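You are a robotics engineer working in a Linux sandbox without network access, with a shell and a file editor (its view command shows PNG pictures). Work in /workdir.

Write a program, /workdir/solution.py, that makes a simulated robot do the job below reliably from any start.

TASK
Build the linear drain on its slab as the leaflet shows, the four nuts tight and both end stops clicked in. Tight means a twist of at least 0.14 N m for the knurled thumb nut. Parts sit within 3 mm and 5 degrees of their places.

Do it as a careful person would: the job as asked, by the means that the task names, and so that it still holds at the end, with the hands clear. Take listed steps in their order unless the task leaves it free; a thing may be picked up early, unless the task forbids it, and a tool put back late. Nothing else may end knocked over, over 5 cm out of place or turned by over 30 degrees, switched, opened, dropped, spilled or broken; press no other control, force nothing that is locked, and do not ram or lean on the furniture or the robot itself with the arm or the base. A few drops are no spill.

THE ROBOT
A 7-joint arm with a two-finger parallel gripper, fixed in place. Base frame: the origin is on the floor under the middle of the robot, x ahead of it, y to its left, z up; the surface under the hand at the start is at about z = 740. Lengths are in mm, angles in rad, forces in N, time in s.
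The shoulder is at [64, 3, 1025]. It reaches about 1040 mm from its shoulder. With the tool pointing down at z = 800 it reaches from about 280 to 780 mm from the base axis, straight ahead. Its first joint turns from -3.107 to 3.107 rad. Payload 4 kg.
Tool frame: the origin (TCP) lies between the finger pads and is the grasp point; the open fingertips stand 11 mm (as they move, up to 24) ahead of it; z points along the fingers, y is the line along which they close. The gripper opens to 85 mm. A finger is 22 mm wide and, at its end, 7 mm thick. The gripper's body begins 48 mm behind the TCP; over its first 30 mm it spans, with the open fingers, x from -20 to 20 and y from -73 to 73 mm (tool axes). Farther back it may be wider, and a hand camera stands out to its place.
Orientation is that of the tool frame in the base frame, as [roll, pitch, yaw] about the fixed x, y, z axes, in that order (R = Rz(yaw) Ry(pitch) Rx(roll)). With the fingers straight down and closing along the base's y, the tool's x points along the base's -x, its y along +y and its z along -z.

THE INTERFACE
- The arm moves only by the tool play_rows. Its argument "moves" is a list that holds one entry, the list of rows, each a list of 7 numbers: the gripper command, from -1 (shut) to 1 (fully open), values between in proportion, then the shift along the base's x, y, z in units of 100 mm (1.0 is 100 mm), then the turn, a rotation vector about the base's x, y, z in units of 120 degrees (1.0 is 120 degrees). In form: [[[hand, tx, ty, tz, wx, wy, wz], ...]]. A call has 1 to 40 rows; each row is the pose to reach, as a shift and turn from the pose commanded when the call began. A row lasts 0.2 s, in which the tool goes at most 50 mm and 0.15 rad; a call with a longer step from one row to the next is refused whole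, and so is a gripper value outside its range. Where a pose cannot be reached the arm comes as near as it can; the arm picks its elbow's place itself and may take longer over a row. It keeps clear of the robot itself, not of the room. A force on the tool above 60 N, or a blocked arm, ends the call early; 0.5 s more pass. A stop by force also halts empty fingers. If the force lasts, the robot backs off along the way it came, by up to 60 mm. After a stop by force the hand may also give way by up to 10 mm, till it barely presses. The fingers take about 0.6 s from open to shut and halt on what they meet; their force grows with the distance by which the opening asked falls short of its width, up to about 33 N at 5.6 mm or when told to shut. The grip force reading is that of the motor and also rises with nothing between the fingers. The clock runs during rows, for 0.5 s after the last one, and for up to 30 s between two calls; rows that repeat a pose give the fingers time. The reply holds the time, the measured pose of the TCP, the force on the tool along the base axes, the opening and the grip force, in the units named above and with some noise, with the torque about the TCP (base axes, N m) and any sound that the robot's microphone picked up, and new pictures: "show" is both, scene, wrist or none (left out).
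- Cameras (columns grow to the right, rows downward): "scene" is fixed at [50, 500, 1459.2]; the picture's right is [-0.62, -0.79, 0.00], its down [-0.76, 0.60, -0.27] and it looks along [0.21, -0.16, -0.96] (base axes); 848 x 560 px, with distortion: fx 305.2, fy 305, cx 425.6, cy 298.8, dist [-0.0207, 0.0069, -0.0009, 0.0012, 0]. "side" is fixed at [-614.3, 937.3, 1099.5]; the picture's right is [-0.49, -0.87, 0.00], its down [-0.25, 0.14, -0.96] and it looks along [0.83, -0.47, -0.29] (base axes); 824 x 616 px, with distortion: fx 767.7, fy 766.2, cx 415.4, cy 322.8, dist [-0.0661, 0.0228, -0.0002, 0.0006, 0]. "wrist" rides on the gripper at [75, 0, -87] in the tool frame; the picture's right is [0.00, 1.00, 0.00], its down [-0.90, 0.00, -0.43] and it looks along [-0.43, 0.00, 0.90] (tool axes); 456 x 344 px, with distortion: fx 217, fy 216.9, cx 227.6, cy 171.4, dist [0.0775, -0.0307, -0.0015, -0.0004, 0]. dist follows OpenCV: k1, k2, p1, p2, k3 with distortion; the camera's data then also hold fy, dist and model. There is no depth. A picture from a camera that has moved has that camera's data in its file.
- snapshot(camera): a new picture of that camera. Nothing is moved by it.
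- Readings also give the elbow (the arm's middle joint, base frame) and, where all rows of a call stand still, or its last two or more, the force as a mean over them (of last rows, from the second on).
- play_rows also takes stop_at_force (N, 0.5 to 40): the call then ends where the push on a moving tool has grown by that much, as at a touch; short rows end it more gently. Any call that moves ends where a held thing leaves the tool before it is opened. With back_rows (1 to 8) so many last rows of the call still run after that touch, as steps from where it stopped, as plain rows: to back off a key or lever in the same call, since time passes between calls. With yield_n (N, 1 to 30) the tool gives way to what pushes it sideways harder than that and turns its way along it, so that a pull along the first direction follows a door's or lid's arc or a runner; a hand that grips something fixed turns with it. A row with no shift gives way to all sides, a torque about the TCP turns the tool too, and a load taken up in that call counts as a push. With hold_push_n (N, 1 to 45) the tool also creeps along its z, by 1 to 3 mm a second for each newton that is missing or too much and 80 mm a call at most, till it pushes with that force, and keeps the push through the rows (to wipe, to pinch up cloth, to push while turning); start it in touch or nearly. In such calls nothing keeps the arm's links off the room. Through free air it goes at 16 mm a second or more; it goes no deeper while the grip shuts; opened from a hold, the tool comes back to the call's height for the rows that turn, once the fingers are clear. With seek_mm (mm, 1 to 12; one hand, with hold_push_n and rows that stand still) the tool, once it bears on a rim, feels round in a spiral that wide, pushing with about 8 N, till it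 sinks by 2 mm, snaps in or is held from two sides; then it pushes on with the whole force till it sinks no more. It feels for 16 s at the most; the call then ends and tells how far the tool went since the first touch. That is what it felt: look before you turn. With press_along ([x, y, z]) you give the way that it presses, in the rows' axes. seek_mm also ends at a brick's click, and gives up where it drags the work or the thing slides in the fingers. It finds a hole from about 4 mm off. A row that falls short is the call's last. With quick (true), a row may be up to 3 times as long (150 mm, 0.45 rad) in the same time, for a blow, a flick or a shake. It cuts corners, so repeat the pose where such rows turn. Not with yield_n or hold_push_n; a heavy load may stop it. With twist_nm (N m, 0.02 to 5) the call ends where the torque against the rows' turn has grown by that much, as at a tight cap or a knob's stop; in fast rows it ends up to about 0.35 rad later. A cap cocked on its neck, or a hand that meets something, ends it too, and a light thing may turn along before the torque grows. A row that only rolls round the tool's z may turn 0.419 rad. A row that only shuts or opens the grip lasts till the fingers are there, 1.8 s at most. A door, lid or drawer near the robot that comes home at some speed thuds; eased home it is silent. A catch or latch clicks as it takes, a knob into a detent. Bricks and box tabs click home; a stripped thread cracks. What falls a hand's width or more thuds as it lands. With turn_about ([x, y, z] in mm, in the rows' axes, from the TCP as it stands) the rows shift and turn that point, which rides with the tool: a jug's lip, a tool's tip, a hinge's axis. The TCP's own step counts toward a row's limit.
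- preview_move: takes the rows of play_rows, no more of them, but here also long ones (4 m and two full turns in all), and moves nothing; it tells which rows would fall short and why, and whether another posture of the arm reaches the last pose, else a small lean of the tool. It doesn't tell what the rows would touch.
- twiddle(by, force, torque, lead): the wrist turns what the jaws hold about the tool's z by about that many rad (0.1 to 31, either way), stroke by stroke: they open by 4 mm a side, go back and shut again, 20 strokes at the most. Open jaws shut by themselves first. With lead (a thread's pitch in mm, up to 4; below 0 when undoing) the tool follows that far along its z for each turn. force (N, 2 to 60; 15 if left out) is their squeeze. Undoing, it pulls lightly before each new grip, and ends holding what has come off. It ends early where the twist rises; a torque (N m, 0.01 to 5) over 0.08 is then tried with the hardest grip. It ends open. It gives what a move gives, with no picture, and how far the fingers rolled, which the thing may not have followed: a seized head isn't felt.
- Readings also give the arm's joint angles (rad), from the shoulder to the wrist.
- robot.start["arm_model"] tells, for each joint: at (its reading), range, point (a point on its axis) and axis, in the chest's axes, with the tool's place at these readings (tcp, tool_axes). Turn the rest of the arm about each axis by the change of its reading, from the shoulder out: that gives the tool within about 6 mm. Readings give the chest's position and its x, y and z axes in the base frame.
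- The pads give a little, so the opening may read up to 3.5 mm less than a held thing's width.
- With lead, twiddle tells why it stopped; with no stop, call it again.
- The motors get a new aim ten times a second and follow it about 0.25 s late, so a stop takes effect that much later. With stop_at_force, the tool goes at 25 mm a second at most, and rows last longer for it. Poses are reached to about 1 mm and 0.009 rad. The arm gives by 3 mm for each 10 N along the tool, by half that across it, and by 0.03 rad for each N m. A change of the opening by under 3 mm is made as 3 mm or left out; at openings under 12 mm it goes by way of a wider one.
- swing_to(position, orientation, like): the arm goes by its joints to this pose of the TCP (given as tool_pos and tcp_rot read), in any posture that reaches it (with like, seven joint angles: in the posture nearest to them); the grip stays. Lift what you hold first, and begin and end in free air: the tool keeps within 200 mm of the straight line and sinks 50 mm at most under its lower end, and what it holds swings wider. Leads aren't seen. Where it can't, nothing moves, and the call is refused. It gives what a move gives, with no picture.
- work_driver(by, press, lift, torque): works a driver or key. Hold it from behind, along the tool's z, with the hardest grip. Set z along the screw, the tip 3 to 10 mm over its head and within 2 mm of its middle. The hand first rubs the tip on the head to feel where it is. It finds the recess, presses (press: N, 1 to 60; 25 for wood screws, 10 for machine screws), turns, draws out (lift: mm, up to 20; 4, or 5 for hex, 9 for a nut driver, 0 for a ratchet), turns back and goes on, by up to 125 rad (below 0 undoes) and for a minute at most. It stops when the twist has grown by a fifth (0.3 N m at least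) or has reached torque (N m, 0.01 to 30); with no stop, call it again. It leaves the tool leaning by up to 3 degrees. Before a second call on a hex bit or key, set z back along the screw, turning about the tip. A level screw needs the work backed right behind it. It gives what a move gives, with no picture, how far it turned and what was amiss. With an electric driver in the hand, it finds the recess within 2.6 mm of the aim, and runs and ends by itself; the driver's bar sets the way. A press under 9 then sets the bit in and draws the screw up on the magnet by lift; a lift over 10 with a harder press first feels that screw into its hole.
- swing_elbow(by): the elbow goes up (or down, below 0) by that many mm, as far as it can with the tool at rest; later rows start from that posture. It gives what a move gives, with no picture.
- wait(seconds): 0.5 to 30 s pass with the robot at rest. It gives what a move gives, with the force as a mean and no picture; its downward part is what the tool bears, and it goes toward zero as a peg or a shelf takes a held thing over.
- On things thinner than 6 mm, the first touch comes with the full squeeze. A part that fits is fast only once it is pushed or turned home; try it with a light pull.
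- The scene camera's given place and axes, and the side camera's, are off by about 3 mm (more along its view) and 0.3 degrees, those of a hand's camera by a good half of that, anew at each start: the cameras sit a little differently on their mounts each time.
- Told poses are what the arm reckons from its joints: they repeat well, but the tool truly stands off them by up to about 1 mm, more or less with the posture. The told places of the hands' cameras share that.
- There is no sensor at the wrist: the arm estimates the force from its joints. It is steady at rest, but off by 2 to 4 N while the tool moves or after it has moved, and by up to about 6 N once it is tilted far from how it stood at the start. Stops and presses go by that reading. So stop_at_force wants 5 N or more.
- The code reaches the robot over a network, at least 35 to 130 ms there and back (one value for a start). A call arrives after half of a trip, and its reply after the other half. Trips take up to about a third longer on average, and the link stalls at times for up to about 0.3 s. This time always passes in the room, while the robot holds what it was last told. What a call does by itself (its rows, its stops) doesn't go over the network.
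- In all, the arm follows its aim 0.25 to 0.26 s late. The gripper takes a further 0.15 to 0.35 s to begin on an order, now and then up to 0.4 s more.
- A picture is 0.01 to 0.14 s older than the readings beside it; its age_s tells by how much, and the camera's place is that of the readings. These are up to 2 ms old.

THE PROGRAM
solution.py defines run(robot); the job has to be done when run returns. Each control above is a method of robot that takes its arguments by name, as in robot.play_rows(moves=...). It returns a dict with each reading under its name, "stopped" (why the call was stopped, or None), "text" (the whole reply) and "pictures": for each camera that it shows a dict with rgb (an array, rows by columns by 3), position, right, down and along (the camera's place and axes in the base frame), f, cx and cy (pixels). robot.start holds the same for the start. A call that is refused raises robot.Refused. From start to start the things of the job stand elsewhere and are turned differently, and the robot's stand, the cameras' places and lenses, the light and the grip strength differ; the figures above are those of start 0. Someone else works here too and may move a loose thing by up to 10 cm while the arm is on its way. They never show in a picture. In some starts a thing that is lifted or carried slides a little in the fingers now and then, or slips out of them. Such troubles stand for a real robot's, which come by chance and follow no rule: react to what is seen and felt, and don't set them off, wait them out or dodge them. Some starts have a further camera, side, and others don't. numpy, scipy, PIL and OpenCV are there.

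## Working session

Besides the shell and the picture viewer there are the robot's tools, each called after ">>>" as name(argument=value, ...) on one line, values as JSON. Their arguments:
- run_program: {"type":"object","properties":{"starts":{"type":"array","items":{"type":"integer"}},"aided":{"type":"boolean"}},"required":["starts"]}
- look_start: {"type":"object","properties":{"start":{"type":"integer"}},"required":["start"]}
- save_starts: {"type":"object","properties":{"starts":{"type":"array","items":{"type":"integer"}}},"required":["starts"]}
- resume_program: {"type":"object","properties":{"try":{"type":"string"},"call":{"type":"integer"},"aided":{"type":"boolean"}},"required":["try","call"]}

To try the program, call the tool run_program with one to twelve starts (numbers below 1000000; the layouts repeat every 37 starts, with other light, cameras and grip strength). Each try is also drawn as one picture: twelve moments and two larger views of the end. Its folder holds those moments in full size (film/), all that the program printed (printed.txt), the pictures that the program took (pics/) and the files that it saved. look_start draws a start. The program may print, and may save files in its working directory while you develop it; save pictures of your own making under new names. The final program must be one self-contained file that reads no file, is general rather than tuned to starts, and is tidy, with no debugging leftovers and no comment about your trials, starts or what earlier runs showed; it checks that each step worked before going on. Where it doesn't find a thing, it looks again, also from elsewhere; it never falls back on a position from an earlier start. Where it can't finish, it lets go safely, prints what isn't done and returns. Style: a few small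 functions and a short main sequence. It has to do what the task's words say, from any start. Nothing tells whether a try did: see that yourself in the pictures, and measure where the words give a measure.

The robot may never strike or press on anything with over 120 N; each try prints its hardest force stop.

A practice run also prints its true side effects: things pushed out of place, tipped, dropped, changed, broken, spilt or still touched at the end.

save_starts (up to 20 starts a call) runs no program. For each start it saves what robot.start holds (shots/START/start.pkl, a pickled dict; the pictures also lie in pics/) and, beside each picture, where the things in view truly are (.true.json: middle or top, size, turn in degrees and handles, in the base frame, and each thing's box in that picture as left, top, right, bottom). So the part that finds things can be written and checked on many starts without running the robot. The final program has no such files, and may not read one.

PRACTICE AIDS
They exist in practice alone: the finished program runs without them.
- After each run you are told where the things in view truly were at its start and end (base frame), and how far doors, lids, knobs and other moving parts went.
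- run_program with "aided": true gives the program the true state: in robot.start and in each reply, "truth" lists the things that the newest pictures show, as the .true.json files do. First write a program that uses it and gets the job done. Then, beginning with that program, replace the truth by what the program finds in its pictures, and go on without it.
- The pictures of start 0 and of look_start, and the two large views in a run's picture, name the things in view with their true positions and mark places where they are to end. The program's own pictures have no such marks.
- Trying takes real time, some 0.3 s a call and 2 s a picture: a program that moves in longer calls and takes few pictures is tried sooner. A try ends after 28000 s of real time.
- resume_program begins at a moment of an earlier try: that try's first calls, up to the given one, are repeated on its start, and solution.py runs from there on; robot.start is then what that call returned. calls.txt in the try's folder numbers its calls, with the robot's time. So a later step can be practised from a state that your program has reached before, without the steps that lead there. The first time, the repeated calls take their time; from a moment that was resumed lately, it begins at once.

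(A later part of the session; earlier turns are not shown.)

```bash
cd /workdir/dev; cat p7_grasp.py p8_hand.py
```

```text
from p6_bench import *


# ---------------------------------------------------------------- choosing grasps

# held is the part's pose in tool axes and goal its pose where it is let go.
Grasp = namedtuple('Grasp', 'cost width held opening goal release')

# For building, a part is held from above: its width there, the tool's yaws and tilts on it,
# and where the fingertips are from its middle, across the grip and upward. The seal is held by its wall.
ANY_YAW, LENGTHWISE, CROSSWISE = range(0, 360, 15), (0, 180), (90, 270)
TOP_GRIPS = {
    'seal': (9, ANY_YAW, [0, 12, -12, -20], (23, 4)),
    'sleeve': (17, ANY_YAW, [0], (0, 2)),
    'channel': (58, LENGTHWISE, [0, 8, 16, 24, 32], (0, 9)),
    'nut': (22, ANY_YAW, [0], (0, 5.5)),
    'end stop': (10, CROSSWISE, [0], (0, 3)),
    'trap': (43.2, ANY_YAW, [0], (0, 5.5)),
    'sieve': (12, ANY_YAW, [0], (0, 5.5)),
    'bridge': (16, CROSSWISE, [0], (0, 0.5)),
    'carrier': (46, LENGTHWISE, [0, 8, 16], (0, -2.5)),
    'strip': (39, LENGTHWISE, [0, 10], (0, 0.5)),
}

# For turning a part over, it is pinched along one of its axes: the width there, the axis and the height of the pinch.
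PINCHES = {
    'channel': [(58, Y, 15)],
    'end stop': [(10, X, 0), (51, Y, 0), (32, Z, 0)],
    'bridge': [(16, X, 4), (51, Y, 0), (10, Z, 4.75)],
    'carrier': [(46, Y, 0), (9, Z, 0)],
    'strip': [(79, X, 0), (39, Y, 0), (12, Z, 0)],
}
WIDEST_AT = {'seal': 7, 'sleeve': 0, 'nut': 5, 'trap': 8.5, 'sieve': 1.8}
REVERSIBLE = ('sleeve', 'end stop', 'strip')


def tool_at(tips, axes, width):
    return pose(tips - axes[:, 2] * fingertip(width), axes)


def room_for(tool, width, ground):
    """The cost of gripping something at this tool pose, and how far the fingers may be open there."""
    effort = strain(tool)
    for cramped, (play, margin) in enumerate(((7, 4), (5, 2.5), (3.5, 1.5), (2.5, 0.5))):
        opening = min(OPEN, round(width + 2 * play))
        if effort < np.inf and ground.clearance(tool, *hand_points(round(width), opening, margin)) > 0.8:
            return effort + cramped / 2, opening
    return np.inf, OPEN


def tilt_of(kind, place):
    tilt = angle(place[:3, 2], Z)
    return min(tilt, 180 - tilt) if kind in REVERSIBLE else tilt


def top_grips(kind):
    """Each way to hold a part from above, as a cost, the width and the part's pose in tool axes."""
    width, yaws, tilts, tips = TOP_GRIPS[kind]
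    return [(abs(tilt) / 30 + rise, width, inverse(tool_at(turn(Z, yaw) @ (0, *tips) + rise * Z, pointing_down(yaw, tilt), width)))
            for yaw, tilt, rise in product(yaws, tilts, (0, 1.5))]


def building_grasp(bench, thing, seat):
    """The best grasp from above with which the part can go straight to its seat, or None."""
    if angle(thing.pose[:3, 2], Z) > 32:
        return None
    ground, grasps = bench.ground(thing), []
    goals = [seat @ pose(axes=turn(Z, yaw)) for yaw in (ANY_YAW if thing.kind in ROUND else LENGTHWISE)]
    for cost, width, held in top_grips(thing.kind):
        effort, opening = room_for(thing.pose @ inverse(held), width, ground)
        if effort < np.inf:
            ends = [(*room_for(shifted(goal @ inverse(held), 3 * Z), width, ground), goal) for goal in goals]
            more, release, goal = min(ends, key=lambda end: end[0])
            grasps.append(Grasp(cost + effort + more + bench.whim(), width, held, opening, goal, release))
    return min((grasp for grasp in grasps if grasp.cost < np.inf), key=lambda grasp: grasp.cost, default=None)


def pinches(kind, place):
    """Width, middle and direction of each way in which the fingers can close on a part about level."""
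    axes, half = place[:3, :3], SHAPES[kind].half
    ways = [(width, apply(place, Z * height), side * axes @ axis)
            for width, axis, height in PINCHES.get(kind, [(2 * half[2], Z, 0)]) for side in SIDES]
    if kind in ROUND:
        level, waist = unit(np.cross(axes[:, 2], Z + 1e-3 * X)), apply(place, Z * WIDEST_AT[kind])
        ways += [(2 * half[0], waist, turn(axes[:, 2], spin) @ level) for spin in range(0, 360, 20)]
    return [way for way in ways if abs(way[2][2]) < 0.45]


def side_grips(kind, place, depths=(9, 6, 4, 2.5, 1, -0.5, -2)):
    """Each way to pinch a part as it lies, as a cost, the width and the part's pose in tool axes."""
    for (width, middle, across), tilt in product(pinches(kind, place), (-36, -30, -25, -15, 0, 15, 30, 45, 55, 62)):
        down = unit(across * across[2] - Z)
        axes = np.array([np.cross(across, down), across, down]).T @ turn(Y, tilt)
        for depth in depths:
            if depth + 8 * np.sin(np.radians(abs(tilt))) > 1.9:
                held = inverse(tool_at(middle + depth * axes[:, 2], axes, width)) @ place
                yield abs(tilt) / 60 + (9 - depth) ** 2 / 32 + 3 * abs(across[2]) + 2 * (width > 70), width, held


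@lru_cache(None)
def lowest_point(width, tilt):
    """The height over the TCP of the tilted hand's lowest point."""
    fine, coarse = (points @ pointing_down(0, tilt)[2] for points in hand_points(width, min(OPEN, width + 5), 0.5))
    return min(fine.min(), coarse.min() - 4)


def resting_tilts(kind, held, width):
    """The tool's tilts at which a held part would rest on level ground, each with a cost for what is left to do."""
    x, _, z = held[:3, 0] if abs(held[1, 2]) > 0.7 else held[:3, 2]
    if kind in ROUND and abs(held[1, 2]) > 0.7:
        return [(tilt, 7.5 + tilt / 60) for tilt in (0, 20)]
    tilts = []
    for step in (0, 90, -90, 180) + (72, -72) * (kind in ('seal', 'trap', 'sieve')):
        tilt = wrapped(np.degrees(np.arctan2(x, -z)) + step)
        turned = pose(axes=pointing_down(0, tilt)) @ held
        heights = apply(turned, SHAPES[kind].corners)[:, 2]
        tall = kind not in ROUND and kind != 'channel' and np.ptp(heights) > 36
        if -37 < tilt < 66 and lowest_point(round(width), round(tilt)) > heights.min() + 0.8:
            tilts.append((tilt, tilt_of(kind, turned) / 12 + 20 * tall + abs(tilt) / 60))
    return tilts


def onward_grips(kind, place):
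    """The grips that get a part further from the way it rests."""
    if tilt_of(kind, place) < 25:
        flip = pose(axes=turn(X, 180 * (place[2, 2] < 0)))
        return [(width, held @ flip) for cost, width, held in top_grips(kind) if cost < 1.5][::1 + 2 * (kind in ROUND)]
    return [(width, held) for _, width, held in side_grips(kind, place, (4, -0.5))
            if any(cost < tilt_of(kind, place) / 12 - 4 for _, cost in resting_tilts(kind, held, width))]


def free_spots(bench, thing, ground):
    """Level places with room around them, spread apart, each with a cost for how unhandy it is."""
    spots = apply(bench.slab.pose, np.c_[grid(11, 45), np.zeros(91 * 91)])
    spots[:, 2] = bench.bare(spots)
    disc = grid(0.1, 10)[np.linalg.norm(grid(0.1, 10), axis=1) <= 1]
    size = np.linalg.norm(thing.shape.half[:2]) if thing.kind not in ROUND else thing.shape.radius
    inner, outer = (ground(spots[:, None, :2] + disc * (size + more)) - spots[:, 2:] for more in (7, 26))
    inset, radius = ground(spots, ground.inset), np.linalg.norm((spots - SHOULDER)[:, :2], axis=1)
    cost = np.linalg.norm(spots - thing.place, axis=1) / 800 + (90 - inset).clip(0) / 60 + (radius - 560).clip(0) / 150
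    cost[(np.abs(inner).max(1) > 1) | (outer.max(1) > 1) | (inset < size + 28)] = np.inf
    chosen = []
    while len(chosen) < 24 and cost.min() < np.inf:
        chosen.append((cost.min() + bench.whim(), spots[cost.argmin()]))
        cost[np.linalg.norm(spots - chosen[-1][1], axis=1) < 40] = np.inf
    return chosen


def landing(kind, held, width, tilt, spots, ground):
    """Cost, opening and pose for the best way to set a held part down, so that it can be taken again."""
    ends, best = [], (np.inf, OPEN, None)
    for (cost, spot), yaw in product(spots, range(0, 360, 30)):
        axes = pointing_down(yaw, tilt) @ held[:3, :3]
        goal = pose(spot - Z * (SHAPES[kind].corners @ axes[2]).min(), axes)
        effort, release = room_for(goal @ inverse(held), width, ground)
        ends.append((cost + effort, release, goal))
    grips = onward_grips(kind, pose(axes=pointing_down(0, tilt)) @ held)
    for cost, release, goal in sorted(ends, key=lambda end: end[0])[:80]:
        if cost < best[0] - 0.3:
            cost += min([6] + [room_for(goal @ inverse(grip), span, ground)[0] for span, grip in grips])
            best = min(best, (cost, release, goal), key=lambda end: end[0])
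    return best


def turning_grasp(bench, thing):
    """The best grasp for moving a part to a free place and setting it down as near upright as one turn gets it."""
    ground, options, grasps = bench.ground(thing), {}, []
    for cost, width, held in side_grips(thing.kind, thing.pose):
        effort, opening = room_for(thing.pose @ inverse(held), width, ground)
        for tilt, more in resting_tilts(thing.kind, held, width) if effort < np.inf else ():
            option, alike = (cost + effort + more + bench.whim(), width, held, opening, tilt), (round(tilt), round(more), width)
            options[alike] = min(options.get(alike, option), option, key=lambda entry: entry[0])
    spots = free_spots(bench, thing, ground)
    for cost, width, held, opening, tilt in sorted(options.values(), key=lambda option: option[0]):
        if not grasps or cost < min(grasp.cost for grasp in grasps) - 1:
            more, release, goal = landing(thing.kind, held, width, tilt, spots, ground)
            grasps.append(Grasp(cost + more, width, held, opening, goal, release))
    return min((grasp for grasp in grasps if grasp.cost < np.inf), key=lambda grasp: grasp.cost, default=None)
from p7_grasp import *


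# ---------------------------------------------------------------- taking, carrying and letting go

class Load:
    """A part and the hand's hold on it."""

    def __init__(self, bench, thing, grasp):
        self.bench, self.arm, self.thing, self.grasp, self.held = bench, bench.arm, thing, grasp, grasp.held

    def tool_for(self, place):
        return place @ inverse(self.held)

    def over(self, tool):
        """A pose above the tool's from which the fingers can slide down past the part."""
        up = unit(Z - tool[:3, 1] * tool[2, 1])
        height = max(15, 6 - self.bench.ground().clearance(tool, *hand_points(0, OPEN, 0)))
        return within_reach(shifted(tool, up / up[2] * height))

    def in_hand(self):
        least = 0.4 * self.grasp.width if self.thing.kind == 'seal' else self.grasp.width - 5
        return self.arm.opening == 0 and least < self.arm.width < self.grasp.width + 3.5

    def check(self):
        if not self.in_hand():
            raise Mishap(f'the {self.thing.kind} is not in the fingers')

    def take(self, view):
        """Looks once more from just above the part, grips it and lifts it."""
        arm, bench, thing = self.arm, self.bench, self.thing
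        arm.travel(self.over(self.tool_for(thing.pose)), bench.ground())
        close = arm.look()
        if not (bench.hidden(thing, close) or bench.refit(thing, [close]) and bench.refit(thing, [close, view])):
            raise Mishap(f'the {thing.kind} has moved')
        tool = self.tool_for(thing.pose)
        above, arm.opening, bench.load = self.over(tool), self.grasp.opening, self
        if not (arm.follow(arm.line(arm.aim, above) + [above] * 4) and arm.move(tool, 4, stop_at_force=8)):
            raise Mishap(f'the fingers did not get round the {thing.kind}')
        arm.grip(0)
        self.held = shifted(self.held, apply(inverse(arm.pose), tool[:3, 3]) * (1, 0, 1))
        self.check()
        arm.move(above, 8)
        if self.in_hand() and arm.pose[2, 3] < above[2, 3] - 7:
            arm.move(tool, 4)
            raise Mishap(f'the {thing.kind} is stuck')
        bench.loose.remove(thing)
        self.check()

    def regard(self, view):
        """Finds out how the part sits in the fingers, where it may have slid. Too little of the carrier shows."""
        search, tool, slack = Search([view], self.thing.kind, self.bench.bare), view.tool, (1, 0.15, 1, 0.2, 1.5, 0.2)
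        if self.thing.kind != 'carrier' and search.focus(tool[:3, 3]):
            slides = np.array(list(product(range(-6, 7, 2), [0], range(-4, 13, 2), [0], np.radians(range(-16, 17, 4)), [0])))
            poses = np.array([tool @ nudged(self.held, slide) for slide in slides])
            likeliest = poses[(search.rate(poses) - np.abs(slides) @ (0.015, 0, 0.006, 0, 0.25, 0)).argmax()]
            kept, slid = (search.trial(place, slack, (3, 2), tool[:3, :3]) for place in (tool @ self.held, likeliest))
            note('held', self.thing.kind, *[x for t in (kept, slid) for x in (difference(inverse(tool) @ t.pose, self.held)[[0, 1, 2, 4]] * [1, 1, 1, 57], t.score)])  # DEV
            _, _, sunk, _, pitch, _ = difference(inverse(tool) @ slid.pose, self.held)
            doubt = 0.14 + 0.45 * abs(pitch) + 0.03 * max(0, -sunk)
            self.held = inverse(tool) @ (slid if slid.score > kept.score + doubt else kept).pose

    def carry(self, place):
        """Brings the part to a pose and returns the view from there."""
        arrived = self.arm.travel(self.tool_for(place), self.bench.ground(), apply(self.held, self.thing.shape.points))
        self.check()
        if not arrived:
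            raise Mishap(f'the arm did not get there with the {self.thing.kind}')
        view = self.arm.look()
        self.regard(view)
        return view

    def let_go(self, opening):
        self.arm.grip(opening)
        self.bench.load = None
        self.arm.move(shifted(self.arm.aim, Z * 30), 8)

    def set_down(self, place, opening):
        self.carry(shifted(place, Z * 10))
        self.arm.move(self.tool_for(place), 2, stop_at_force=6)
        self.let_go(opening)
        self.bench.loose.append(Thing(self.thing.kind, place))

    def put_aside(self):
        """Frees the hand after a mishap."""
        arm, kind, ground = self.arm, self.thing.kind, self.bench.ground()
        if self.in_hand() and self.thing not in self.bench.loose:
            arm.move(shifted(arm.aim, Z * 25), 8)
            tilt, _ = min(resting_tilts(kind, self.held, self.grasp.width), key=lambda entry: abs(entry[0]), default=(0, 0))
            spots = free_spots(self.bench, Thing(kind, arm.pose @ self.held), ground)
            cost, opening, place = landing(kind, self.held, self.grasp.width, tilt, spots, ground)
            if cost == np.inf:
                opening, place = self.grasp.opening, self.thing.pose
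            with suppress(Mishap):
                return self.set_down(place, opening)
            if self.in_hand():
                arm.move(shifted(arm.aim, -Z * min(100, arm.aim[2, 3] - TABLE)), 2.5, stop_at_force=6)
        self.let_go(max(self.grasp.opening, arm.width + 4))


def turn_over(bench, thing, view):
    """Moves a part to a free place and sets it down there nearer to upright. Tells whether it could be gripped."""
    grasp = thing in bench.loose and turning_grasp(bench, thing)
    if grasp:
        note('turning', thing, grasp.cost, grasp.width, grasp.opening, 'tool', (thing.pose @ inverse(grasp.held))[:3, 1:3].T.ravel(), Thing(thing.kind, grasp.goal), (grasp.goal @ inverse(grasp.held))[:3, 2])  # DEV
        load = Load(bench, thing, grasp)
        load.take(view)
        load.set_down(grasp.goal, grasp.release)
    if not grasp: note('NO GRASP', thing)  # DEV
    return bool(grasp)


def make_room(bench, thing):
    """Moves a neighbour away from a part that the fingers can't get at."""
    def gap(other):
        return np.linalg.norm(other.place - thing.place) - other.shape.radius - thing.shape.radius + 20 * other.tries

    for other in sorted((other for other in bench.loose if other is not thing and gap(other) < 50), key=gap)[:1]:
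        other.tries += 1
        turn_over(bench, other, bench.look_at(other))


def fetch(bench, kind, seat):
    """Takes a part of the kind from above, turning it upright first if need be."""
    def trouble(thing):
        return tilt_of(kind, thing.pose) / 30 - thing.place[2] / 20 + 2 * thing.tries + 2 * bench.whim()

    for _ in range(8):
        thing = min(bench.find(kind), key=trouble, default=None)
        if thing is None:
            raise Mishap(f'no {kind} is to be seen')
        view = bench.look_at(thing)
        thing.tries += 1
        if kind in REVERSIBLE and thing.pose[2, 2] < 0:
            thing.pose = thing.pose @ pose(axes=turn(X, 180))
        grasp = thing in bench.loose and building_grasp(bench, thing, seat)
        if grasp:
            note('building', thing, grasp.cost, grasp.opening, grasp.release, heading((thing.pose @ inverse(grasp.held))[:3, 0]), heading((grasp.goal @ inverse(grasp.held))[:3, 0]))  # DEV
            load = Load(bench, thing, grasp)
            load.take(view)
            return load
        if not turn_over(bench, thing, view) and thing.tries > 1 and thing in bench.loose:
            make_room(bench, thing)
    raise Mishap(f'there is no way to grip the {kind}')
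```

```bash
cd /workdir/dev; cat p9_job.py
```

```text
from p8_hand import *


# ---------------------------------------------------------------- the job

# For each kind, in the leaflet's order: what it is built on, where its underside sits on that, how high over its seat
# it first meets something, the push that it is given, and the places on its top where its height is felt afterwards.
Step = namedtuple('Step', 'host spots entry push tops')
STEPS = {
    'seal': Step('slab', [(0, 0, 8)], 14, 12, []),
    'sleeve': Step('slab', [(x, y, 0) for x, y in STUDS], 48, 0, []),
    'channel': Step('slab', [(0, 0, 12)], 18, 15, []),
    'nut': Step('slab', [(x, y, 35) for x, y in STUDS], 13, 0, [(0, 0, 14)]),
    'end stop': Step('channel', [(131 * side, 0, 1.5) for side in SIDES], 22, 32, [(0, 0, 16)]),
    'trap': Step('channel', [(0, 0, -18.7)], 17, 15, [(19, 0, 13.5)]),
    'sieve': Step('channel', [(0, 0, -7.3)], 16, 0, [(0, 0, 15)]),
    'bridge': Step('channel', [(70 * side, 0, -0.5) for side in SIDES], 24, 0, [(0, 0, 9.75)]),
    'carrier': Step('channel', [(0, 0, 23)], 9, 0, [(66 * side, 0, -0.2) for side in SIDES]),
    'strip': Step('carrier', [(x, 0, 0.3) for x in (81.5, -81.5, 0)], 12, 0, [(0, 0, 6)]),
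}
SEATED_SCORE = {'seal': 0.62, 'trap': 0.47, 'carrier': 0.68, 'strip': 0.6}
THREAD, TWIST, TRIES = 6.5, 0.22, 10


def host_of(bench, kind):
    return next(thing for thing in [bench.slab, *bench.built] if thing.kind == STEPS[kind].host)


def seat_of(bench, kind, spot):
    return host_of(bench, kind).pose @ pose(spot + Z * SHAPES[kind].half[2])


def line_up(load, local):
    """Holds the part just over its seat, and returns the seat as the picture from there shows it."""
    bench, kind = load.bench, load.thing.kind
    host = host_of(bench, kind)
    view = load.carry(shifted(host.pose @ local, Z * (STEPS[kind].entry + 7)))
    blockers = [thing for thing in [*bench.built, Thing(kind, view.tool @ load.held)] if thing is not host]
    seen, borne, length = fit([view], host.shape, host.pose, (1, 1, 0.2, 0, 0, 0.2), 4, blockers)
    note('host', difference(seen, host.pose)[[0, 1, 2, 5]] * [1, 1, 1, 57], borne, length)  # DEV
    if host.kind == 'channel':
        host.pose = seen
    return seen @ local


def lower(load, goal):
    """Lets the part down into its seat, feeling for the way if it catches. Tells whether it got there."""
    arm, kind = load.arm, load.thing.kind
    step, tool = STEPS[kind], load.tool_for(goal)
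    home = tool[2, 3] + {'nut': THREAD + 2.3, 'strip': 3}.get(kind, 3.7)
    arm.move(shifted(tool, Z * (step.entry + 4)), 5)
    arm.move(shifted(tool, -Z), 2, stop_at_force=6)
    note('lowered', difference(arm.pose, tool)[:3])  # DEV
    if load.in_hand() and arm.pose[2, 3] > home:
        arm.stay(10, hold_push_n=10, seek_mm=3, press_along=[0, 0, -1])
        note('sought', difference(arm.pose, tool)[:3])  # DEV
    if load.in_hand() and step.push and arm.pose[2, 3] < home + 3:
        arm.stay(8, hold_push_n=step.push, press_along=[0, 0, -1])
        note('pushed', difference(arm.pose, tool)[:3])  # DEV
    load.check()
    down = arm.pose[2, 3] < home
    if not down:
        arm.move(shifted(tool, Z * (step.entry + 10)), 5)
    return down


def screw(arm, by, lead):
    """Turns the nut between the fingers, and tells what stopped it, if anything."""
    arm.call('twiddle', by=by, force=15, torque=TWIST, lead=lead)
    arm.opening = 34
    return str(arm.reply['stopped'] or '')


def withdraw(arm):
    """Lifts the hand and rolls the wrist away from its stops."""
    arm.move(shifted(arm.aim, Z * 30), 8)
    arm.move(nudged(arm.aim, np.r_[0, 0, 0, -0.4 * arm.reply['joint angles'][6] * Z]))


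def install(bench, kind, spot):
    """Fetches a part and sets it into its seat. After repeated mishaps it is first laid down on a level place."""
    seat = seat_of(bench, kind, spot)
    if bench.mishaps % 3 == 2:
        fetch(bench, kind, seat).put_aside()
    load = fetch(bench, kind, seat)
    local = inverse(host_of(bench, kind).pose) @ load.grasp.goal
    if not any(lower(load, line_up(load, local)) for _ in range(3)):
        raise Mishap(f'the {kind} does not go into its seat')
    if kind == 'nut':
        screw(bench.arm, 4, 1.0)
        bench.load = None
        withdraw(bench.arm)
    else:
        load.let_go(load.grasp.release)


def seated(bench, kind, seat):
    """The part, if one of two pictures shows it at its seat."""
    seat = shifted(seat, Z * THREAD * (kind == 'nut') / 2)
    for aside in (0, 45):
        view = bench.view_of(seat[:3, 3] + aside * seat[:3, 1], max(160, 1.5 * SHAPES[kind].radius) + aside, Thing(kind, seat))
        search = Search([view], kind, bench.bare, [bench.slab, *bench.built])
        search.focus(seat[:3, 3])
        starts = [shifted(seat, along * seat[:3, 0]) for along in ((0, 2.5, -2.5) if kind == 'strip' else [0])]
        thing = max((search.trial(start, (1.5, 1.5, 0.2 + 2 * (kind == 'nut'), 0, 0, 1.5)) for start in starts),
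                    key=lambda other: other.score)
        note('inspected', kind, difference(thing.pose, seat)[[0, 1, 2, 5]] * [1, 1, 1, 57], thing.score)  # DEV
        near = np.linalg.norm(thing.place[:2] - seat[:2, 3]) < (6 if kind == 'strip' else 3.5)
        if near and thing.score > SEATED_SCORE.get(kind, 0.55):
            return thing
    return None


def reach_for(bench, seat, point, width, opening, yaws=CROSSWISE):
    """Brings the fingertips down to a point on a seated part."""
    arm = bench.arm
    tool = min((seat @ tool_at(np.array(point), pointing_down(yaw), width) for yaw in yaws), key=strain)
    arm.opening = opening
    arm.travel(shifted(tool, Z * 16), bench.ground())
    arm.move(tool, 2.5, stop_at_force=6)
    return tool


def press(bench, seat, point, push=5):
    """Presses on a part with shut fingers, and tells how far it stands over its seat there."""
    arm = bench.arm
    tool = reach_for(bench, seat, point, 0, 0)
    arm.stay(8, hold_push_n=push)
    proud = arm.pose[2, 3] - tool[2, 3]
    note('pressed', proud)  # DEV
    arm.move(shifted(arm.aim, Z * 25), 5)
    return proud


def run_nut(bench, seat, by):
    """Turns a nut on its stud until something stops it, and tells whether that was the full twist."""
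    arm, stop = bench.arm, ''
    place = reach_for(bench, seat, 8 * Z, 22, 34)[:3, 3]
    for depth in (0, 1, 2, 2):
        if not stop:
            arm.move(pose(place - depth * Z, arm.aim[:3, :3]), 2)
            stop = screw(arm, by, 0.2 * np.sign(by))
    arm.grip(34)
    withdraw(arm)
    return 'torque asked for' in stop


def tighten(bench, seat):
    """Screws a nut down until it takes the twist. One that binds or spins on the way is screwed off again."""
    tight = any(run_nut(bench, seat, 25) for _ in range(3))
    down = tight and press(bench, seat, STEPS['nut'].tops[0]) < 2.5
    if not down:
        run_nut(bench, seat, -25)
    return down


def true_up(bench, strip, seat):
    """Slides a strip along the carrier until the picture shows it at its place."""
    arm = bench.arm
    for tolerance in (1.4, 1.4, 1.8, 2.2):
        error = (seat[:3, 3] - strip.place) @ seat[:3, 0]
        if abs(error) < tolerance:
            return True
        reach_for(bench, strip.pose, 1.5 * Z, 39, 53, LENGTHWISE)
        arm.grip(0)
        arm.move(shifted(arm.aim, error * seat[:3, 0] + Z * 0.5), 1)
        arm.grip(53)
        arm.move(shifted(arm.aim, Z * 25), 8)
        bench.built.remove(strip)
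        strip.pose = (seated(bench, 'strip', seat) or strip).pose
        bench.built.append(strip)
    return False


def secure(bench, thing, seat):
    """Tightens, clicks in or trues up a part as called for. Returns how high it stands, infinite if that fails."""
    kind, heard = thing.kind, bench.arm.heard
    note('heard', heard)  # DEV
    if kind == 'nut':
        return 0 if tighten(bench, seat) else np.inf
    if kind == 'end stop' and heard.rfind('snap') <= heard.rfind('pop'):
        press(bench, seat, STEPS[kind].tops[0], 42)
    if kind == 'strip' and not true_up(bench, thing, seat):
        return np.inf
    return max((press(bench, seat, point) for point in STEPS[kind].tops), key=abs, default=0)


def accept(bench, kind, spot):
    """Tells whether a part is seen and felt to be fast in its seat. One that sits there badly counts as loose."""
    seat = seat_of(bench, kind, spot)
    thing = seated(bench, kind, seat)
    if not thing:
        return False
    bench.built.append(thing)
    proud = secure(bench, thing, seat)
    if not -3.5 < proud < 1.8:
        bench.built.remove(thing)
        bench.loose += [thing] * bool(proud > 0)
    return thing in bench.built


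def attempt(bench, kind, spot):
    """One try at building a part in. After a mishap it first frees the hand and sees where things have gone."""
    if bench.load:
        bench.load.put_aside()
    if bench.mishaps:
        bench.relocate()
    if bench.mishaps and bench.missing(kind):
        if accept(bench, kind, spot):
            return
        bench.look_round(kind, seat_of(bench, kind, spot)[:3, 3])
    install(bench, kind, spot)
    if not accept(bench, kind, spot):
        raise Mishap(f'the {kind} is not fast in its seat')


def build(bench, kind, spot):
    """Builds one part in, trying again after mishaps."""
    bench.arm.heard = ''
    for bench.mishaps in range(TRIES):
        try:
            return attempt(bench, kind, spot)
        except Mishap as mishap:
            note('MISHAP', mishap)  # DEV
            if bench.mishaps == TRIES - 1:
                raise


def run(robot):
    arm, bench = Arm(robot), None
    work = [(kind, spot) for kind, step in STEPS.items() for spot in step.spots]
    try:
        bench = dev_bench(globals(), arm, work)  # DEV
        bench = bench or Bench(arm)
        while work:
            save_state(bench)  # DEV
            build(bench, *work[0])
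            work.pop(0)
        save_state(bench)  # DEV
        print('The drain is built.')
    except Mishap as mishap:
        print(f'Stopped, as {mishap}. Not done: {", ".join(kind for kind, _ in work)}.')
        if bench and bench.load:
            bench.load.put_aside()
    arm.move(shifted(arm.aim, Z * 80))
```

```bash
cd /workdir/dev; cat p5_arm.py p6_bench.py; cat dv.py
```

```text
from p4_find import *


# ---------------------------------------------------------------- the arm and the room around it

SHOULDER = np.array([60, 0, 1025.0])
UPPER_ARM, FOREARM, WRIST, STRETCHED = 421, 314, 309.5, 733
LENS, SIGHT = np.array([75, 0, -87.0]), unit(np.array([-0.22, 0, 0.97]))
OPEN = 85


class Mishap(Exception):
    """A step went wrong, and may be tried again after a new look."""


def pointing_down(yaw, tilt=0):
    """Tool axes with x toward yaw, and the fingers tilted that way."""
    return turn(Z, yaw) @ turn(X, 180) @ turn(Y, tilt)


def lean_and_spin(tool):
    """How the tool leans from pointing down, and how it is spun from facing away from the robot."""
    lean = swing(-Z, tool[:3, 2])
    return lean, wrapped(heading(Rotation.from_rotvec(-lean).apply(tool[:3, 0])) - heading(tool[:3, 3] - SHOULDER))


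def strain(tool):
    """How awkward a tool pose is for the arm with its elbow up; infinite where it can't be had."""
    reach = tool[:3, 3] - WRIST * tool[:3, 2] - SHOULDER
    stretch, way, left = np.linalg.norm(reach), unit(reach), unit(np.cross(Z, reach))
    if not 255 < stretch < STRETCHED:
        return np.inf
    along = (stretch ** 2 + UPPER_ARM ** 2 - FOREARM ** 2) / (2 * stretch)
    forearm = unit(reach - along * way - np.sqrt(UPPER_ARM ** 2 - along ** 2) * np.cross(way, left))
    hinge, bend = unit(np.cross(forearm, tool[:3, 2])), angle(forearm, tool[:3, 2])
    twist = abs(signed_angle(left, hinge, forearm))
    roll = max(abs(signed_angle(-hinge, tool[:3, 1], tool[:3, 2])), abs(lean_and_spin(tool)[1]))
    if bend > 110 or twist > 115 or roll > 152:
        return np.inf
    excess = np.array([300 - stretch, stretch - 685, 22 - bend, bend - 95, twist - 70, roll - 105])
    return excess.clip(0) @ (1 / 45, 1 / 30, 1 / 15, 1 / 15, 1 / 40, 1 / 40) + roll / 600


def within_reach(tool):
    """The tool pose, drawn in toward the robot if the arm is too short for it."""
    reach = tool[:3, 3] - WRIST * tool[:3, 2] - SHOULDER
    excess = np.linalg.norm(reach[:2]) - np.sqrt(max(STRETCHED ** 2 - reach[2] ** 2, 0))
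    return shifted(tool, -unit(reach * (1, 1, 0)) * max(excess, 0))


def way_between(start, goal):
    """Poses from start to goal that never spin the tool through the stop of the wrist."""
    (lean, spin), (last_lean, last_spin) = lean_and_spin(start), lean_and_spin(goal)
    shift = goal[:3, 3] - start[:3, 3]
    count = 1 + int(max(np.linalg.norm(shift) / 35, (np.degrees(np.linalg.norm(last_lean - lean)) + abs(last_spin - spin)) / 7))
    poses = []
    for share in np.linspace(0, 1, count + 1):
        place = start[:3, 3] + share * shift
        upright = pointing_down(heading(place - SHOULDER) + spin + share * (last_spin - spin))
        poses.append(pose(place, Rotation.from_rotvec(lean + share * (last_lean - lean)).as_matrix() @ upright))
    return poses


def skin(blocks, spacing):
    """Points all over the surface of some blocks."""
    points = []
    for block in blocks:
        lines = [np.linspace(a, b, 2 + int(abs(b - a) / spacing)) for a, b in block]
        mesh = np.stack(np.meshgrid(*lines, indexing='ij'), -1)
        shell = np.ones(mesh.shape[:3], bool)
        shell[1:-1, 1:-1, 1:-1] = False
        points.append(mesh[shell])
    return np.concatenate(points)


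@lru_cache(None)
def hand_points(width, opening, margin):
    """Points on the fingers as they close from opening to width, with a margin around them, and on the rest."""
    tip, outer = fingertip(width), opening / 2 + margin
    fingers = [((-x, x), (a * width / 2, a * (outer + thick)), (tip - back, tip - front)) for a in SIDES
               for x, thick, back, front in ((8, 7, 2, 0), (11 + margin, 7, 5, 2), (11 + margin, 10, 9, 5),
                                             (11 + margin, 13.5, 40, 9))]
    return skin(fingers, 2.5), skin(finger_blocks(opening)[6:] + BODY_BLOCKS, 11)


class Ground:
    """For each millimetre of the bench, the height of what stands there and how far inside the clear top it is."""

    def __init__(self, middle, heights=None, inset=np.zeros((1500, 1500), np.float32)):
        self.middle, self.inset = middle[:2].round(), inset
        self.heights = np.full(inset.shape, middle[2], np.float32) if heights is None else heights

    def cells(self, points):
        return (np.asarray(points)[..., :2] - self.middle + 750.5).astype(np.int32).clip(0, 1499)

    def __call__(self, points, heights=None):
        cells = self.cells(points)
        return (self.heights if heights is None else heights)[cells[..., 1], cells[..., 0]]

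    def under(self, things):
        """This ground with some things on it."""
        quads = [quad for thing in things for quad in apply(thing.pose, thing.shape.quads)]
        heights = np.zeros_like(self.heights)
        for quad in sorted(quads, key=lambda corners: corners[:, 2].max()):
            cv2.fillConvexPoly(heights, self.cells(quad), float(quad[:, 2].max()))
        return Ground(self.middle, np.maximum(heights, self.heights), self.inset)

    @cached_property
    def widened(self):
        return cv2.dilate(self.heights, cv2.getStructuringElement(cv2.MORPH_ELLIPSE, (15, 15)))

    def clearance(self, tool, fine, coarse):
        """The least height over the ground of points on the tool, the coarse ones with a margin."""
        fine, coarse = apply(tool, fine), apply(tool, coarse)
        return min((fine[:, 2] - self(fine)).min(), (coarse[:, 2] - self(coarse, self.widened)).min() - 4)


class Arm:
    """Moves the tool. aim follows the commanded pose, about which the readings scatter."""

    def __init__(self, robot):
        self.robot, self.camera, self.opening, self.heard = robot, Camera(), OPEN, ''
        self.read(robot.start)

    def read(self, reply, aim=None):
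        self.reply, self.width, self.force = reply, reply['width'], np.array(reply['wrist_force'])
        self.heard += str(reply.get('heard', ''))
        self.pose = pose(reply['tool_pos'], Rotation.from_euler('xyz', reply['tcp_rot']).as_matrix())
        self.arrived = aim is not None and not reply['stopped'] and np.all(
            np.abs(difference(aim, self.pose)) < (3, 3, 3, 0.03, 0.03, 0.03))
        self.readings = min(self.readings + 1, 5) if self.arrived else 1
        self.aim = nudged(aim, difference(self.pose, aim) / self.readings) if self.arrived else self.pose
        return self.arrived

    def call(self, name, aim=None, **options):
        reply = getattr(self.robot, name)(**options)
        note_reply(name, reply, options)  # DEV
        if aim is not None and not reply['stopped'] and 'hold_push_n' not in options and np.abs(aim[:3, 3] - reply['tool_pos']).max() > 3: note('short', aim[:3, 3] - reply['tool_pos'])  # DEV
        return self.read(reply, aim)

    def follow(self, poses, **options):
        """Plays one row for each pose, and tells whether the tool got to the last."""
        for first in range(0, len(poses), 40):
            rows = [np.r_[2 * self.opening / OPEN - 1, difference(goal, self.aim) / np.repeat([100, np.radians(120)], 3)]
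                    for goal in poses[first:first + 40]]
            if not self.call('play_rows', poses[first + len(rows) - 1], moves=[np.array(rows).tolist()], **options):
                return False
        return True

    def line(self, start, goal, step=35):
        change = difference(goal, start)
        count = 1 + int(max(np.linalg.norm(change[:3]) / step, np.linalg.norm(change[3:]) / 0.13))
        return [nudged(start, change * k / count) for k in range(1, count + 1)]

    def move(self, goal, step=35, **options):
        return self.follow(self.line(self.aim, goal, step) + [goal], **options)

    def stay(self, rows, **options):
        return self.follow([self.aim] * rows, **options)

    def grip(self, opening):
        self.opening = float(np.clip(opening, 0, OPEN))
        self.stay(3)

    def swing_to(self, goal):
        """Goes by the joints, into the posture with the elbow up."""
        like = [np.radians(heading(goal[:3, 3] - SHOULDER)), 0.5, 0, 1.5, 0, 1.1, np.radians(lean_and_spin(goal)[1])]
        turns = Rotation.from_matrix(goal[:3, :3]).as_euler('xyz')
        try:
            return self.call('swing_to', goal, position=goal[:3, 3].tolist(), orientation=turns.tolist(), like=like)
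        except self.robot.Refused:
            return False

    def travel(self, goal, ground, load=np.zeros((0, 3))):
        """Goes up, across and down to the goal, so that the hand and its load stay over everything."""
        fine, coarse = hand_points(round(self.width), round(max(self.width, self.opening)), 0)
        goal = within_reach(goal)
        points, way = np.r_[fine[::7], coarse, load], way_between(self.aim, goal)
        level = max(step[2, 3] + 6 - ground.clearance(step, points[:1], points) for step in way)
        way = way_between(*(shifted(end, Z * max(0, level - end[2, 3])) for end in (self.aim, goal)))
        corners = [self.aim, *map(within_reach, [way[0], *way, way[-1]]), goal, goal]
        if self.follow([step for a, b in zip(corners, corners[1:]) for step in self.line(a, b, 45)]):
            return True
        return not self.reply['stopped'] and np.linalg.norm(difference(goal, self.pose)) < 25 and self.move(goal, 8)

    def look(self):
        self.stay(1, show='wrist')
        return View(self.reply['pictures']['wrist'], self.pose, self.width, self.camera)


def vantage(target, distance, yaw, tilt):
    """The tool pose whose camera has the target well in sight at a distance."""
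    axes = pointing_down(yaw, tilt)
    return pose(target - axes @ (LENS + distance * SIGHT), axes)
from p5_arm import *


# ---------------------------------------------------------------- knowing the bench

KIT = {'channel': 1, 'carrier': 1, 'sleeve': 4, 'sieve': 1, 'bridge': 2, 'strip': 3, 'trap': 1, 'seal': 1,
       'end stop': 2, 'nut': 4}


def calibrate(arm, slab):
    """Turns the hand over the slab to learn the camera's errors and the slab's true place."""
    bearing, views = heading(slab.place - SHOULDER), []
    yaw = bearing - 90 + wrapped(heading(slab.pose[:3, 0]) - bearing + 90, 180)
    slab.pose = pose(np.r_[slab.place[:2], TABLE + 20], turn(Z, yaw))
    for spin, tilt, height in ((0, 22, 150), (-70, -15, 120), (-130, 0, 110), (0, 0, 90), (70, -15, 120), (130, 0, 110)):
        axes = pointing_down(bearing + spin, tilt)
        if arm.follow(way_between(arm.aim, pose(slab.place - height * axes[:, 2], axes))):
            views.append(arm.look())
    for reach in (8, 4, 2):
        slab.pose = fit(views, slab.shape, slab.pose, (9, 9, 0.7, 0.1, 0.1, 3), reach, calibrate=True)[0]
    spots = apply(slab.pose, np.c_[grid(12, 7) * (1.9, 1), np.zeros(225)])
    arm.camera.grey = np.median(np.concatenate([sample(view.rgb, view.project(spots[view.sees(spots)])) for view in views]), 0)
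    note('slab', slab, difference(arm.camera.error, np.eye(4)) * [1, 1, 1, 1e3, 1e3, 1e3], arm.camera.grey)  # DEV
    return views


def find_slab(arm):
    """Looks round from high up. Returns the slab and the views of it."""
    for bearing, radius in ((60, 560), (85, 560), (30, 560), (0, 520), (120, 520), (-45, 520), (-90, 520)):
        target = np.r_[SHOULDER[:2], TABLE] + turn(Z, bearing) @ X * radius
        goal, raised = vantage(target, 450, bearing, 14), shifted(arm.aim, Z * 80)
        if arm.swing_to(goal) or arm.follow(way_between(arm.aim, raised) + way_between(raised, goal)):
            views = [arm.look()]
            for arm.camera.grey in np.outer((165, 230, 115), np.ones(3)):
                for slab in Search(views, 'slab', Ground(target)).find(1, target, 450, 0.85):
                    return slab, views + calibrate(arm, slab)
    raise Mishap('the slab is nowhere to be seen')


def from_above(views, tint, points):
    """How well the pictures match a colour at some points."""
    total = sum(sample(np.dstack([view.tint(tint), view.free]), view.project(points)) for view in views)
    return total[..., 0] / (total[..., 1] + 0.1)


def find_boards(views, slab):
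    """The two boards beside the slab, each laid where it covers the most wood and leaves the least around it."""
    shape, boards = SHAPES['board'], []
    points = apply(slab.pose, np.c_[grid(4, 170), np.full(341 ** 2, -8)]).reshape(341, 341, 3)
    wood, within = from_above(views, 'wood', points), np.linalg.norm(points - slab.place, axis=2) < 480
    yaws = np.arange(0, 180, 1.5)
    outside = [(np.abs(grid(4, 60) @ turn(Z, yaw)[:2, :2]) - shape.half[:2]).max(1).reshape(121, 121) for yaw in yaws]
    covers = np.array([cv2.filter2D(wood, -1, 2.0 * (edge < 0) - (edge < 24)) * within for edge in outside])
    while len(boards) < 2 and covers.max() > 0.18 * np.sum(outside[0] < 0):
        yaw, *cell = np.unravel_index(covers.argmax(), covers.shape)
        rough = pose(points[tuple(cell)] - 6 * Z, slab.pose[:3, :3] @ turn(Z, yaws[yaw]))
        boards.append(Thing('board', fit(views, shape, rough, (3, 3, 0, 0, 0, 1.5), 3, [slab])[0]))
        note('board', Thing('board', rough), boards[-1], covers.max() / np.sum(outside[0] < 0))  # DEV
        covers *= np.linalg.norm(points - boards[-1].place, axis=2) > 300
    return boards


def front_edge(views, slab):
    """Where along the slab's y the bench ends toward the robot: there the colour changes most."""
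    lines, jumps, counts = np.arange(-400, -120, 3), 0, 0
    points = apply(slab.pose, [[(x, y, -20) for x in range(-450, 451, 10)] for y in lines])
    for view in views:
        colour, seen = np.log(sample(view.rgb, view.project(points)).clip(0) + 20), view.sees(points)
        both = seen[2:] & seen[:-2]
        jumps += (np.linalg.norm(colour[2:] - colour[:-2], axis=2).clip(0, 0.4) * both).sum(1)
        counts += both.sum(1)
    return lines[1 + (jumps / (counts + 20)).argmax()]


def chart(views, slab, boards):
    """The bare bench, and the same with slopes rising wherever something other than its top shows behind or beside."""
    bare = Ground(slab.place - 20 * Z).under([slab, *boards])
    spots = bare.middle + grid(5, 150).reshape(301, 301, 2)[:300, :300] + 2
    points = np.dstack([spots, np.full((300, 300), TABLE)])
    top = np.where(bare(spots) > TABLE + 5, 1, from_above(views, 'brown', points))
    patches = ndimage.label(ndimage.gaussian_filter(top, 4) > 0.4)[0]
    clear = ndimage.distance_transform_edt(ndimage.distance_transform_edt(patches != patches[150, 150]) < 12) > 11
    behind = apply(inverse(slab.pose), points)[..., 1] - front_edge(views, slab)
    inset = np.minimum(behind, 5 * (ndimage.distance_transform_edt(clear) - ndimage.distance_transform_edt(~clear)))
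    slopes = (-1.75 * inset).clip(0, 280) * (behind > 120)
    bare.inset, slopes = (cv2.resize(image.astype(np.float32), (1500, 1500)) for image in (inset, slopes))
    fittings = [Thing('pegs' if apply(inverse(slab.pose), board.place)[0] > 0 else 'rails', board.pose) for board in boards]
    return bare, Ground(slab.place, bare.heights + slopes, bare.inset).under(fittings)


class Bench:
    """Where the slab, the boards, the loose parts and the built parts are."""

    def __init__(self, arm):
        self.arm, self.loose, self.built, self.refuted, self.load = arm, [], [], [], None
        self.mishaps, self.luck = 0, np.random.default_rng(1)
        self.slab, views = find_slab(arm)
        self.room = Ground(self.slab.place - 20 * Z).under([self.slab])
        views, self.boards = views[:1], []
        for back, distance in ((-30, 400), (30, 340)):
            if len(self.boards) < 2:
                views += [self.view_of(apply(self.slab.pose, (300 * side, back, 0)), distance) for side in SIDES]
                self.boards = find_boards(views, self.slab)
        self.bare, self.room = chart(views, self.slab, self.boards)
        self.seek(views, ('channel', 'carrier'), TABLE + 15)
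        for board in self.boards:
            if not any(np.linalg.norm(thing.place - board.place) < 170 for thing in self.loose):
                close = self.sweep(board)
                self.bare, self.room = chart(views + close, self.slab, self.boards)
                self.seek(close, KIT, TABLE + 15)

    def whim(self):
        """A chance cost that grows with the mishaps in a row, so that a new try goes another way."""
        return self.luck.uniform(0, 0.6 * self.mishaps)

    def least_score(self, kind):
        """How well a part has to fit the pictures to be believed in; less so the longer it has been sought."""
        return (0.55 if kind == 'nut' else 0.64) - 0.025 * min(self.mishaps, 5)

    def ground(self, *without):
        return self.room.under(thing for thing in self.loose + self.built if thing not in without)

    def view_of(self, target, distance, *more):
        """A picture of a spot from about straight above, or from as near to that as the arm gets."""
        bearing, ground, goals = heading(target - SHOULDER), self.ground().under(more), []
        for spin, tilt in product((0, -40, 40, -80, 80), (13, 0, -12, 25, 37)):
            goal = vantage(target, distance, bearing + spin, tilt)
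            crowding = max(0, 15 - ground.clearance(goal, *hand_points(OPEN, OPEN, 0)))
            goals.append((min(strain(goal), 99) + abs(tilt - 13) / 30 + abs(spin) / 200 + crowding / 20, shifted(goal, Z * crowding)))
        self.arm.opening = OPEN
        self.arm.travel(min(goals, key=lambda entry: entry[0])[1], ground)
        return self.arm.look()

    def sweep(self, base):
        """Pictures from all over a board or the slab."""
        centre = apply(inverse(self.slab.pose), base.place) + np.r_[self.luck.uniform(-12, 12, 2), 0]
        return [self.view_of(apply(self.slab.pose, centre + (x, y, 0)), 250)
                for x, y in ((-80, 90), (-80, -10), (-80, -120), (80, -120), (80, -10), (80, 90))]

    def search(self, views, kind, without=None):
        bases = [self.slab, *self.boards, *(thing for thing in self.built if thing.kind in LARGE)]
        known = [thing for thing in self.loose + self.built if thing is not without and thing not in bases]
        return Search(views, kind, self.bare.under(bases[1 + len(self.boards):]), bases, known)

    def missing(self, kind):
        return KIT[kind] - sum(thing.kind == kind for thing in self.loose + self.built)

    def seek(self, views, kinds, ceiling=np.inf):
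        """Adds to the loose parts those of some kinds that are missing and show anywhere in the views."""
        for kind in filter(self.missing, kinds):
            search = self.search(views, kind)
            self.loose += search.find(self.missing(kind), self.slab.place, 650, self.least_score(kind), self.refuted, ceiling)

    def seek_near(self, views, kind, place):
        """Adds the missing parts of a kind that show beyond doubt near a place."""
        self.loose += self.search(views, kind).find(self.missing(kind), place, 240, SURE, self.refuted)

    def hidden(self, thing, view):
        """Whether other things hide much of a part in a view."""
        edges, _ = thing.shape.edges(apply(inverse(thing.pose), view.eye))
        points = apply(thing.pose, thing.shape.points[edges])
        others = [other for other in (self.slab, *self.boards, *self.loose, *self.built) if other is not thing]
        return in_sight(view, points, others).sum() < 0.7 * view.sees(points).sum()

    def refit(self, thing, views, anew=False):
        """Fits a loose part to new views, if need be anew in every posture; forgets it if it is not there."""
        search = self.search(views, thing.kind, thing)
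        again = search.settle(thing.pose) if search.focus(thing.place) else Thing(thing.kind, thing.pose, 0)
        if anew and 0.4 < again.score < 0.85 and thing.kind not in LARGE:
            other = search.around(thing.place)
            note('anew', again, other)  # DEV
            again = other if other.score > again.score + 0.08 and other.overlaps(again) else again
        note('refit', again, difference(again.pose, thing.pose) * [1, 1, 1, 57, 57, 57])  # DEV
        thing.pose, thing.score = again.pose, again.score
        if thing.score < self.least_score(thing.kind) - 0.05:
            self.loose.remove(thing)
            self.refuted.append(thing)
        return thing in self.loose

    def look_at(self, part):
        """Looks closely at a loose part and its neighbours, and seeks anew those that are not where they were."""
        view = self.view_of(part.place, max(170, 1.9 * part.shape.radius))
        near = [thing for thing in self.loose if np.linalg.norm(thing.place - part.place) < 90 + thing.shape.radius]
        near = [thing for thing in near if thing is part
                or view.sees(apply(thing.pose, thing.shape.corners)).mean() > 0.95 and not self.hidden(thing, view)]
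        for kind in [thing.kind for thing in near if not self.refit(thing, [view], thing is part)]:
            self.seek_near([view], kind, part.place)
        return view

    def look_round(self, kind, place):
        """Seeks a lost part around a place."""
        views = [self.view_of(np.r_[place[:2], TABLE + 12] + 50 * side * self.slab.pose[:3, 0], 260) for side in SIDES]
        self.seek_near(views, kind, place)

    def relocate(self):
        """Follows the slab, with all that is built on it, if it has been shoved."""
        views, seen = [self.view_of(self.slab.place, 290)], self.slab.pose
        for reach in (8, 3):
            seen, borne, _ = fit(views, self.slab.shape, seen, (6, 6, 0.1, 0, 0, 2), reach, self.built)
        note('relocated', difference(seen, self.slab.pose) * [1, 1, 1, 57, 57, 57], borne)  # DEV
        if borne > 0.4 and np.linalg.norm(difference(seen, self.slab.pose) * np.repeat([1, 100], 3)) > 1.8:
            change = seen @ inverse(self.slab.pose)
            for thing in (self.slab, *self.built):
                thing.pose = change @ thing.pose

    def find(self, kind):
        """The loose parts of a kind; if none is known, they are sought all over the bench."""
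        views = []
        for bases, ceiling in ((self.boards, TABLE + 15), ([self.slab], np.inf)):
            if not any(thing.kind == kind for thing in self.loose):
                views += [view for base in bases for view in self.sweep(base)]
                self.seek(views, [kind], ceiling)
        return [thing for thing in self.loose if thing.kind == kind]
# dev helpers for the tidy library
import sys,glob,json,re,time
from p3_view import *
from cam import load
from mont import mont
np.set_printoptions(precision=2,suppress=True,linewidth=200)
CAM=pose((75,0,-87),np.array([[0,1,0],[-.902,0,-.4318],[-.4318,0,.902]]).T)
def loadview(f,camera,width=85):
    p=load(f);C=pose(p['position'],Rotation.from_matrix(np.array([p['right'],p['down'],p['along']]).T).as_matrix())
    return View(p,C@inverse(CAM),width,camera)
def draw(view,things,k=2,crop=None,size=None):
    U=[]
    for shape,place in things:
        i,o=shape.edges(apply(inverse(place),view.eye));u=view.project(apply(place,shape.points[i]));U.append(u[sample(view.free,u)>.5])
    lo=np.zeros(2,int);im=view.rgb.clip(0,255).astype(np.uint8)[:,:,::-1]
    if crop is not None:
        c=view.project(things[0][1][:3,3]);r=int(crop*217/np.linalg.norm(things[0][1][:3,3]-view.eye));lo=(c-r).astype(int)
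        im=cv2.getRectSubPix(im,(2*r+1,2*r+1),tuple(map(float,lo+r)));k=size/(2*r+1)
    im=cv2.resize(im,None,fx=k,fy=k,interpolation=cv2.INTER_CUBIC)
    for u in U:
        for a in u: cv2.circle(im,tuple(((a-lo+.5)*k).astype(int)),1 if k>2.5 else 0,(0,0,255),-1)
    return im
def show(T): 
    return f"{T[:3,3]} z{T[:3,2]} yaw{heading(T[:3,0]):.2f}"
NAMES={'outlet seal':'seal','height sleeve':'sleeve','drain channel':'channel','support bridge':'bridge','odour trap':'trap','hair sieve':'sieve','tile carrier':'carrier','stone strip':'strip','knurled thumb nut':'nut','end stop':'end stop'}
def truth(d):
    T=json.load(open(d+'/truth.json'));return T['things'] if isinstance(T,dict) else T
import pickle
def state(run,call=None):
    from p4_find import Thing
    f=sorted(glob.glob(f'/workdir/runs/{run}/state*.pkl'));f=f[-1] if call is None else f'/workdir/runs/{run}/state{call:04d}.pkl'
    S=pickle.load(open(f,'rb'));cam=Camera();cam.error=S['err'];cam.grey=S['grey']
    for k in('slab','boards','loose','built'): S[k]=[Thing(*x) for x in S[k]]
    S['slab']=S['slab'][0];S['cam']=cam;return S
def runviews(run,cam):
    """call number (log numbering) -> View"""
    L=[l for l in open(f'/workdir/runs/{run}/log.txt') if l.startswith(' #') and "'show'" in l]
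    F=[f for f in sorted(glob.glob(f'/workdir/runs/{run}/pics/*_wrist.png'))]
    F=F[len(F)-len(L):]
    class Lazy(dict):
        def __getitem__(s,k):
            v=dict.__getitem__(s,k)
            if isinstance(v,tuple): v=loadview(v[0],cam,v[1]);s[k]=v
            return v
    return Lazy({int(l.split()[0][1:]):(f,float(re.search(r' w ([\d.]+)',l).group(1))) for l,f in zip(L,F)})
class FakeArm: pass
def bench(run,call):
    import p9_job
    a=FakeArm();a.camera=Camera();b=p9_job.load_state(vars(p9_job),a,run,call);p9_job.DEV.out='print';return b,runviews(run,b.arm.camera)
def crop(view,point,r=45,size=375,things=()):
    return draw(view,[(Shape([box((0,.01),(0,.01),(0,.01))]),pose(point))]+[(t.shape,t.pose) for t in things],crop=r,size=size)[:size,:size]
def sheet(ims,cols=4,out='m1.png'):
    h=max(i.shape[0] for i in ims);w=max(i.shape[1] for i in ims)
    ims=[cv2.copyMakeBorder(i,0,h-i.shape[0],0,w-i.shape[1],0) for i in ims];ims+=[ims[0]*0]*(-len(ims)%cols)
    cv2.imwrite(out,np.vstack([np.hstack(ims[k:k+cols]) for k in range(0,len(ims),cols)]))
```

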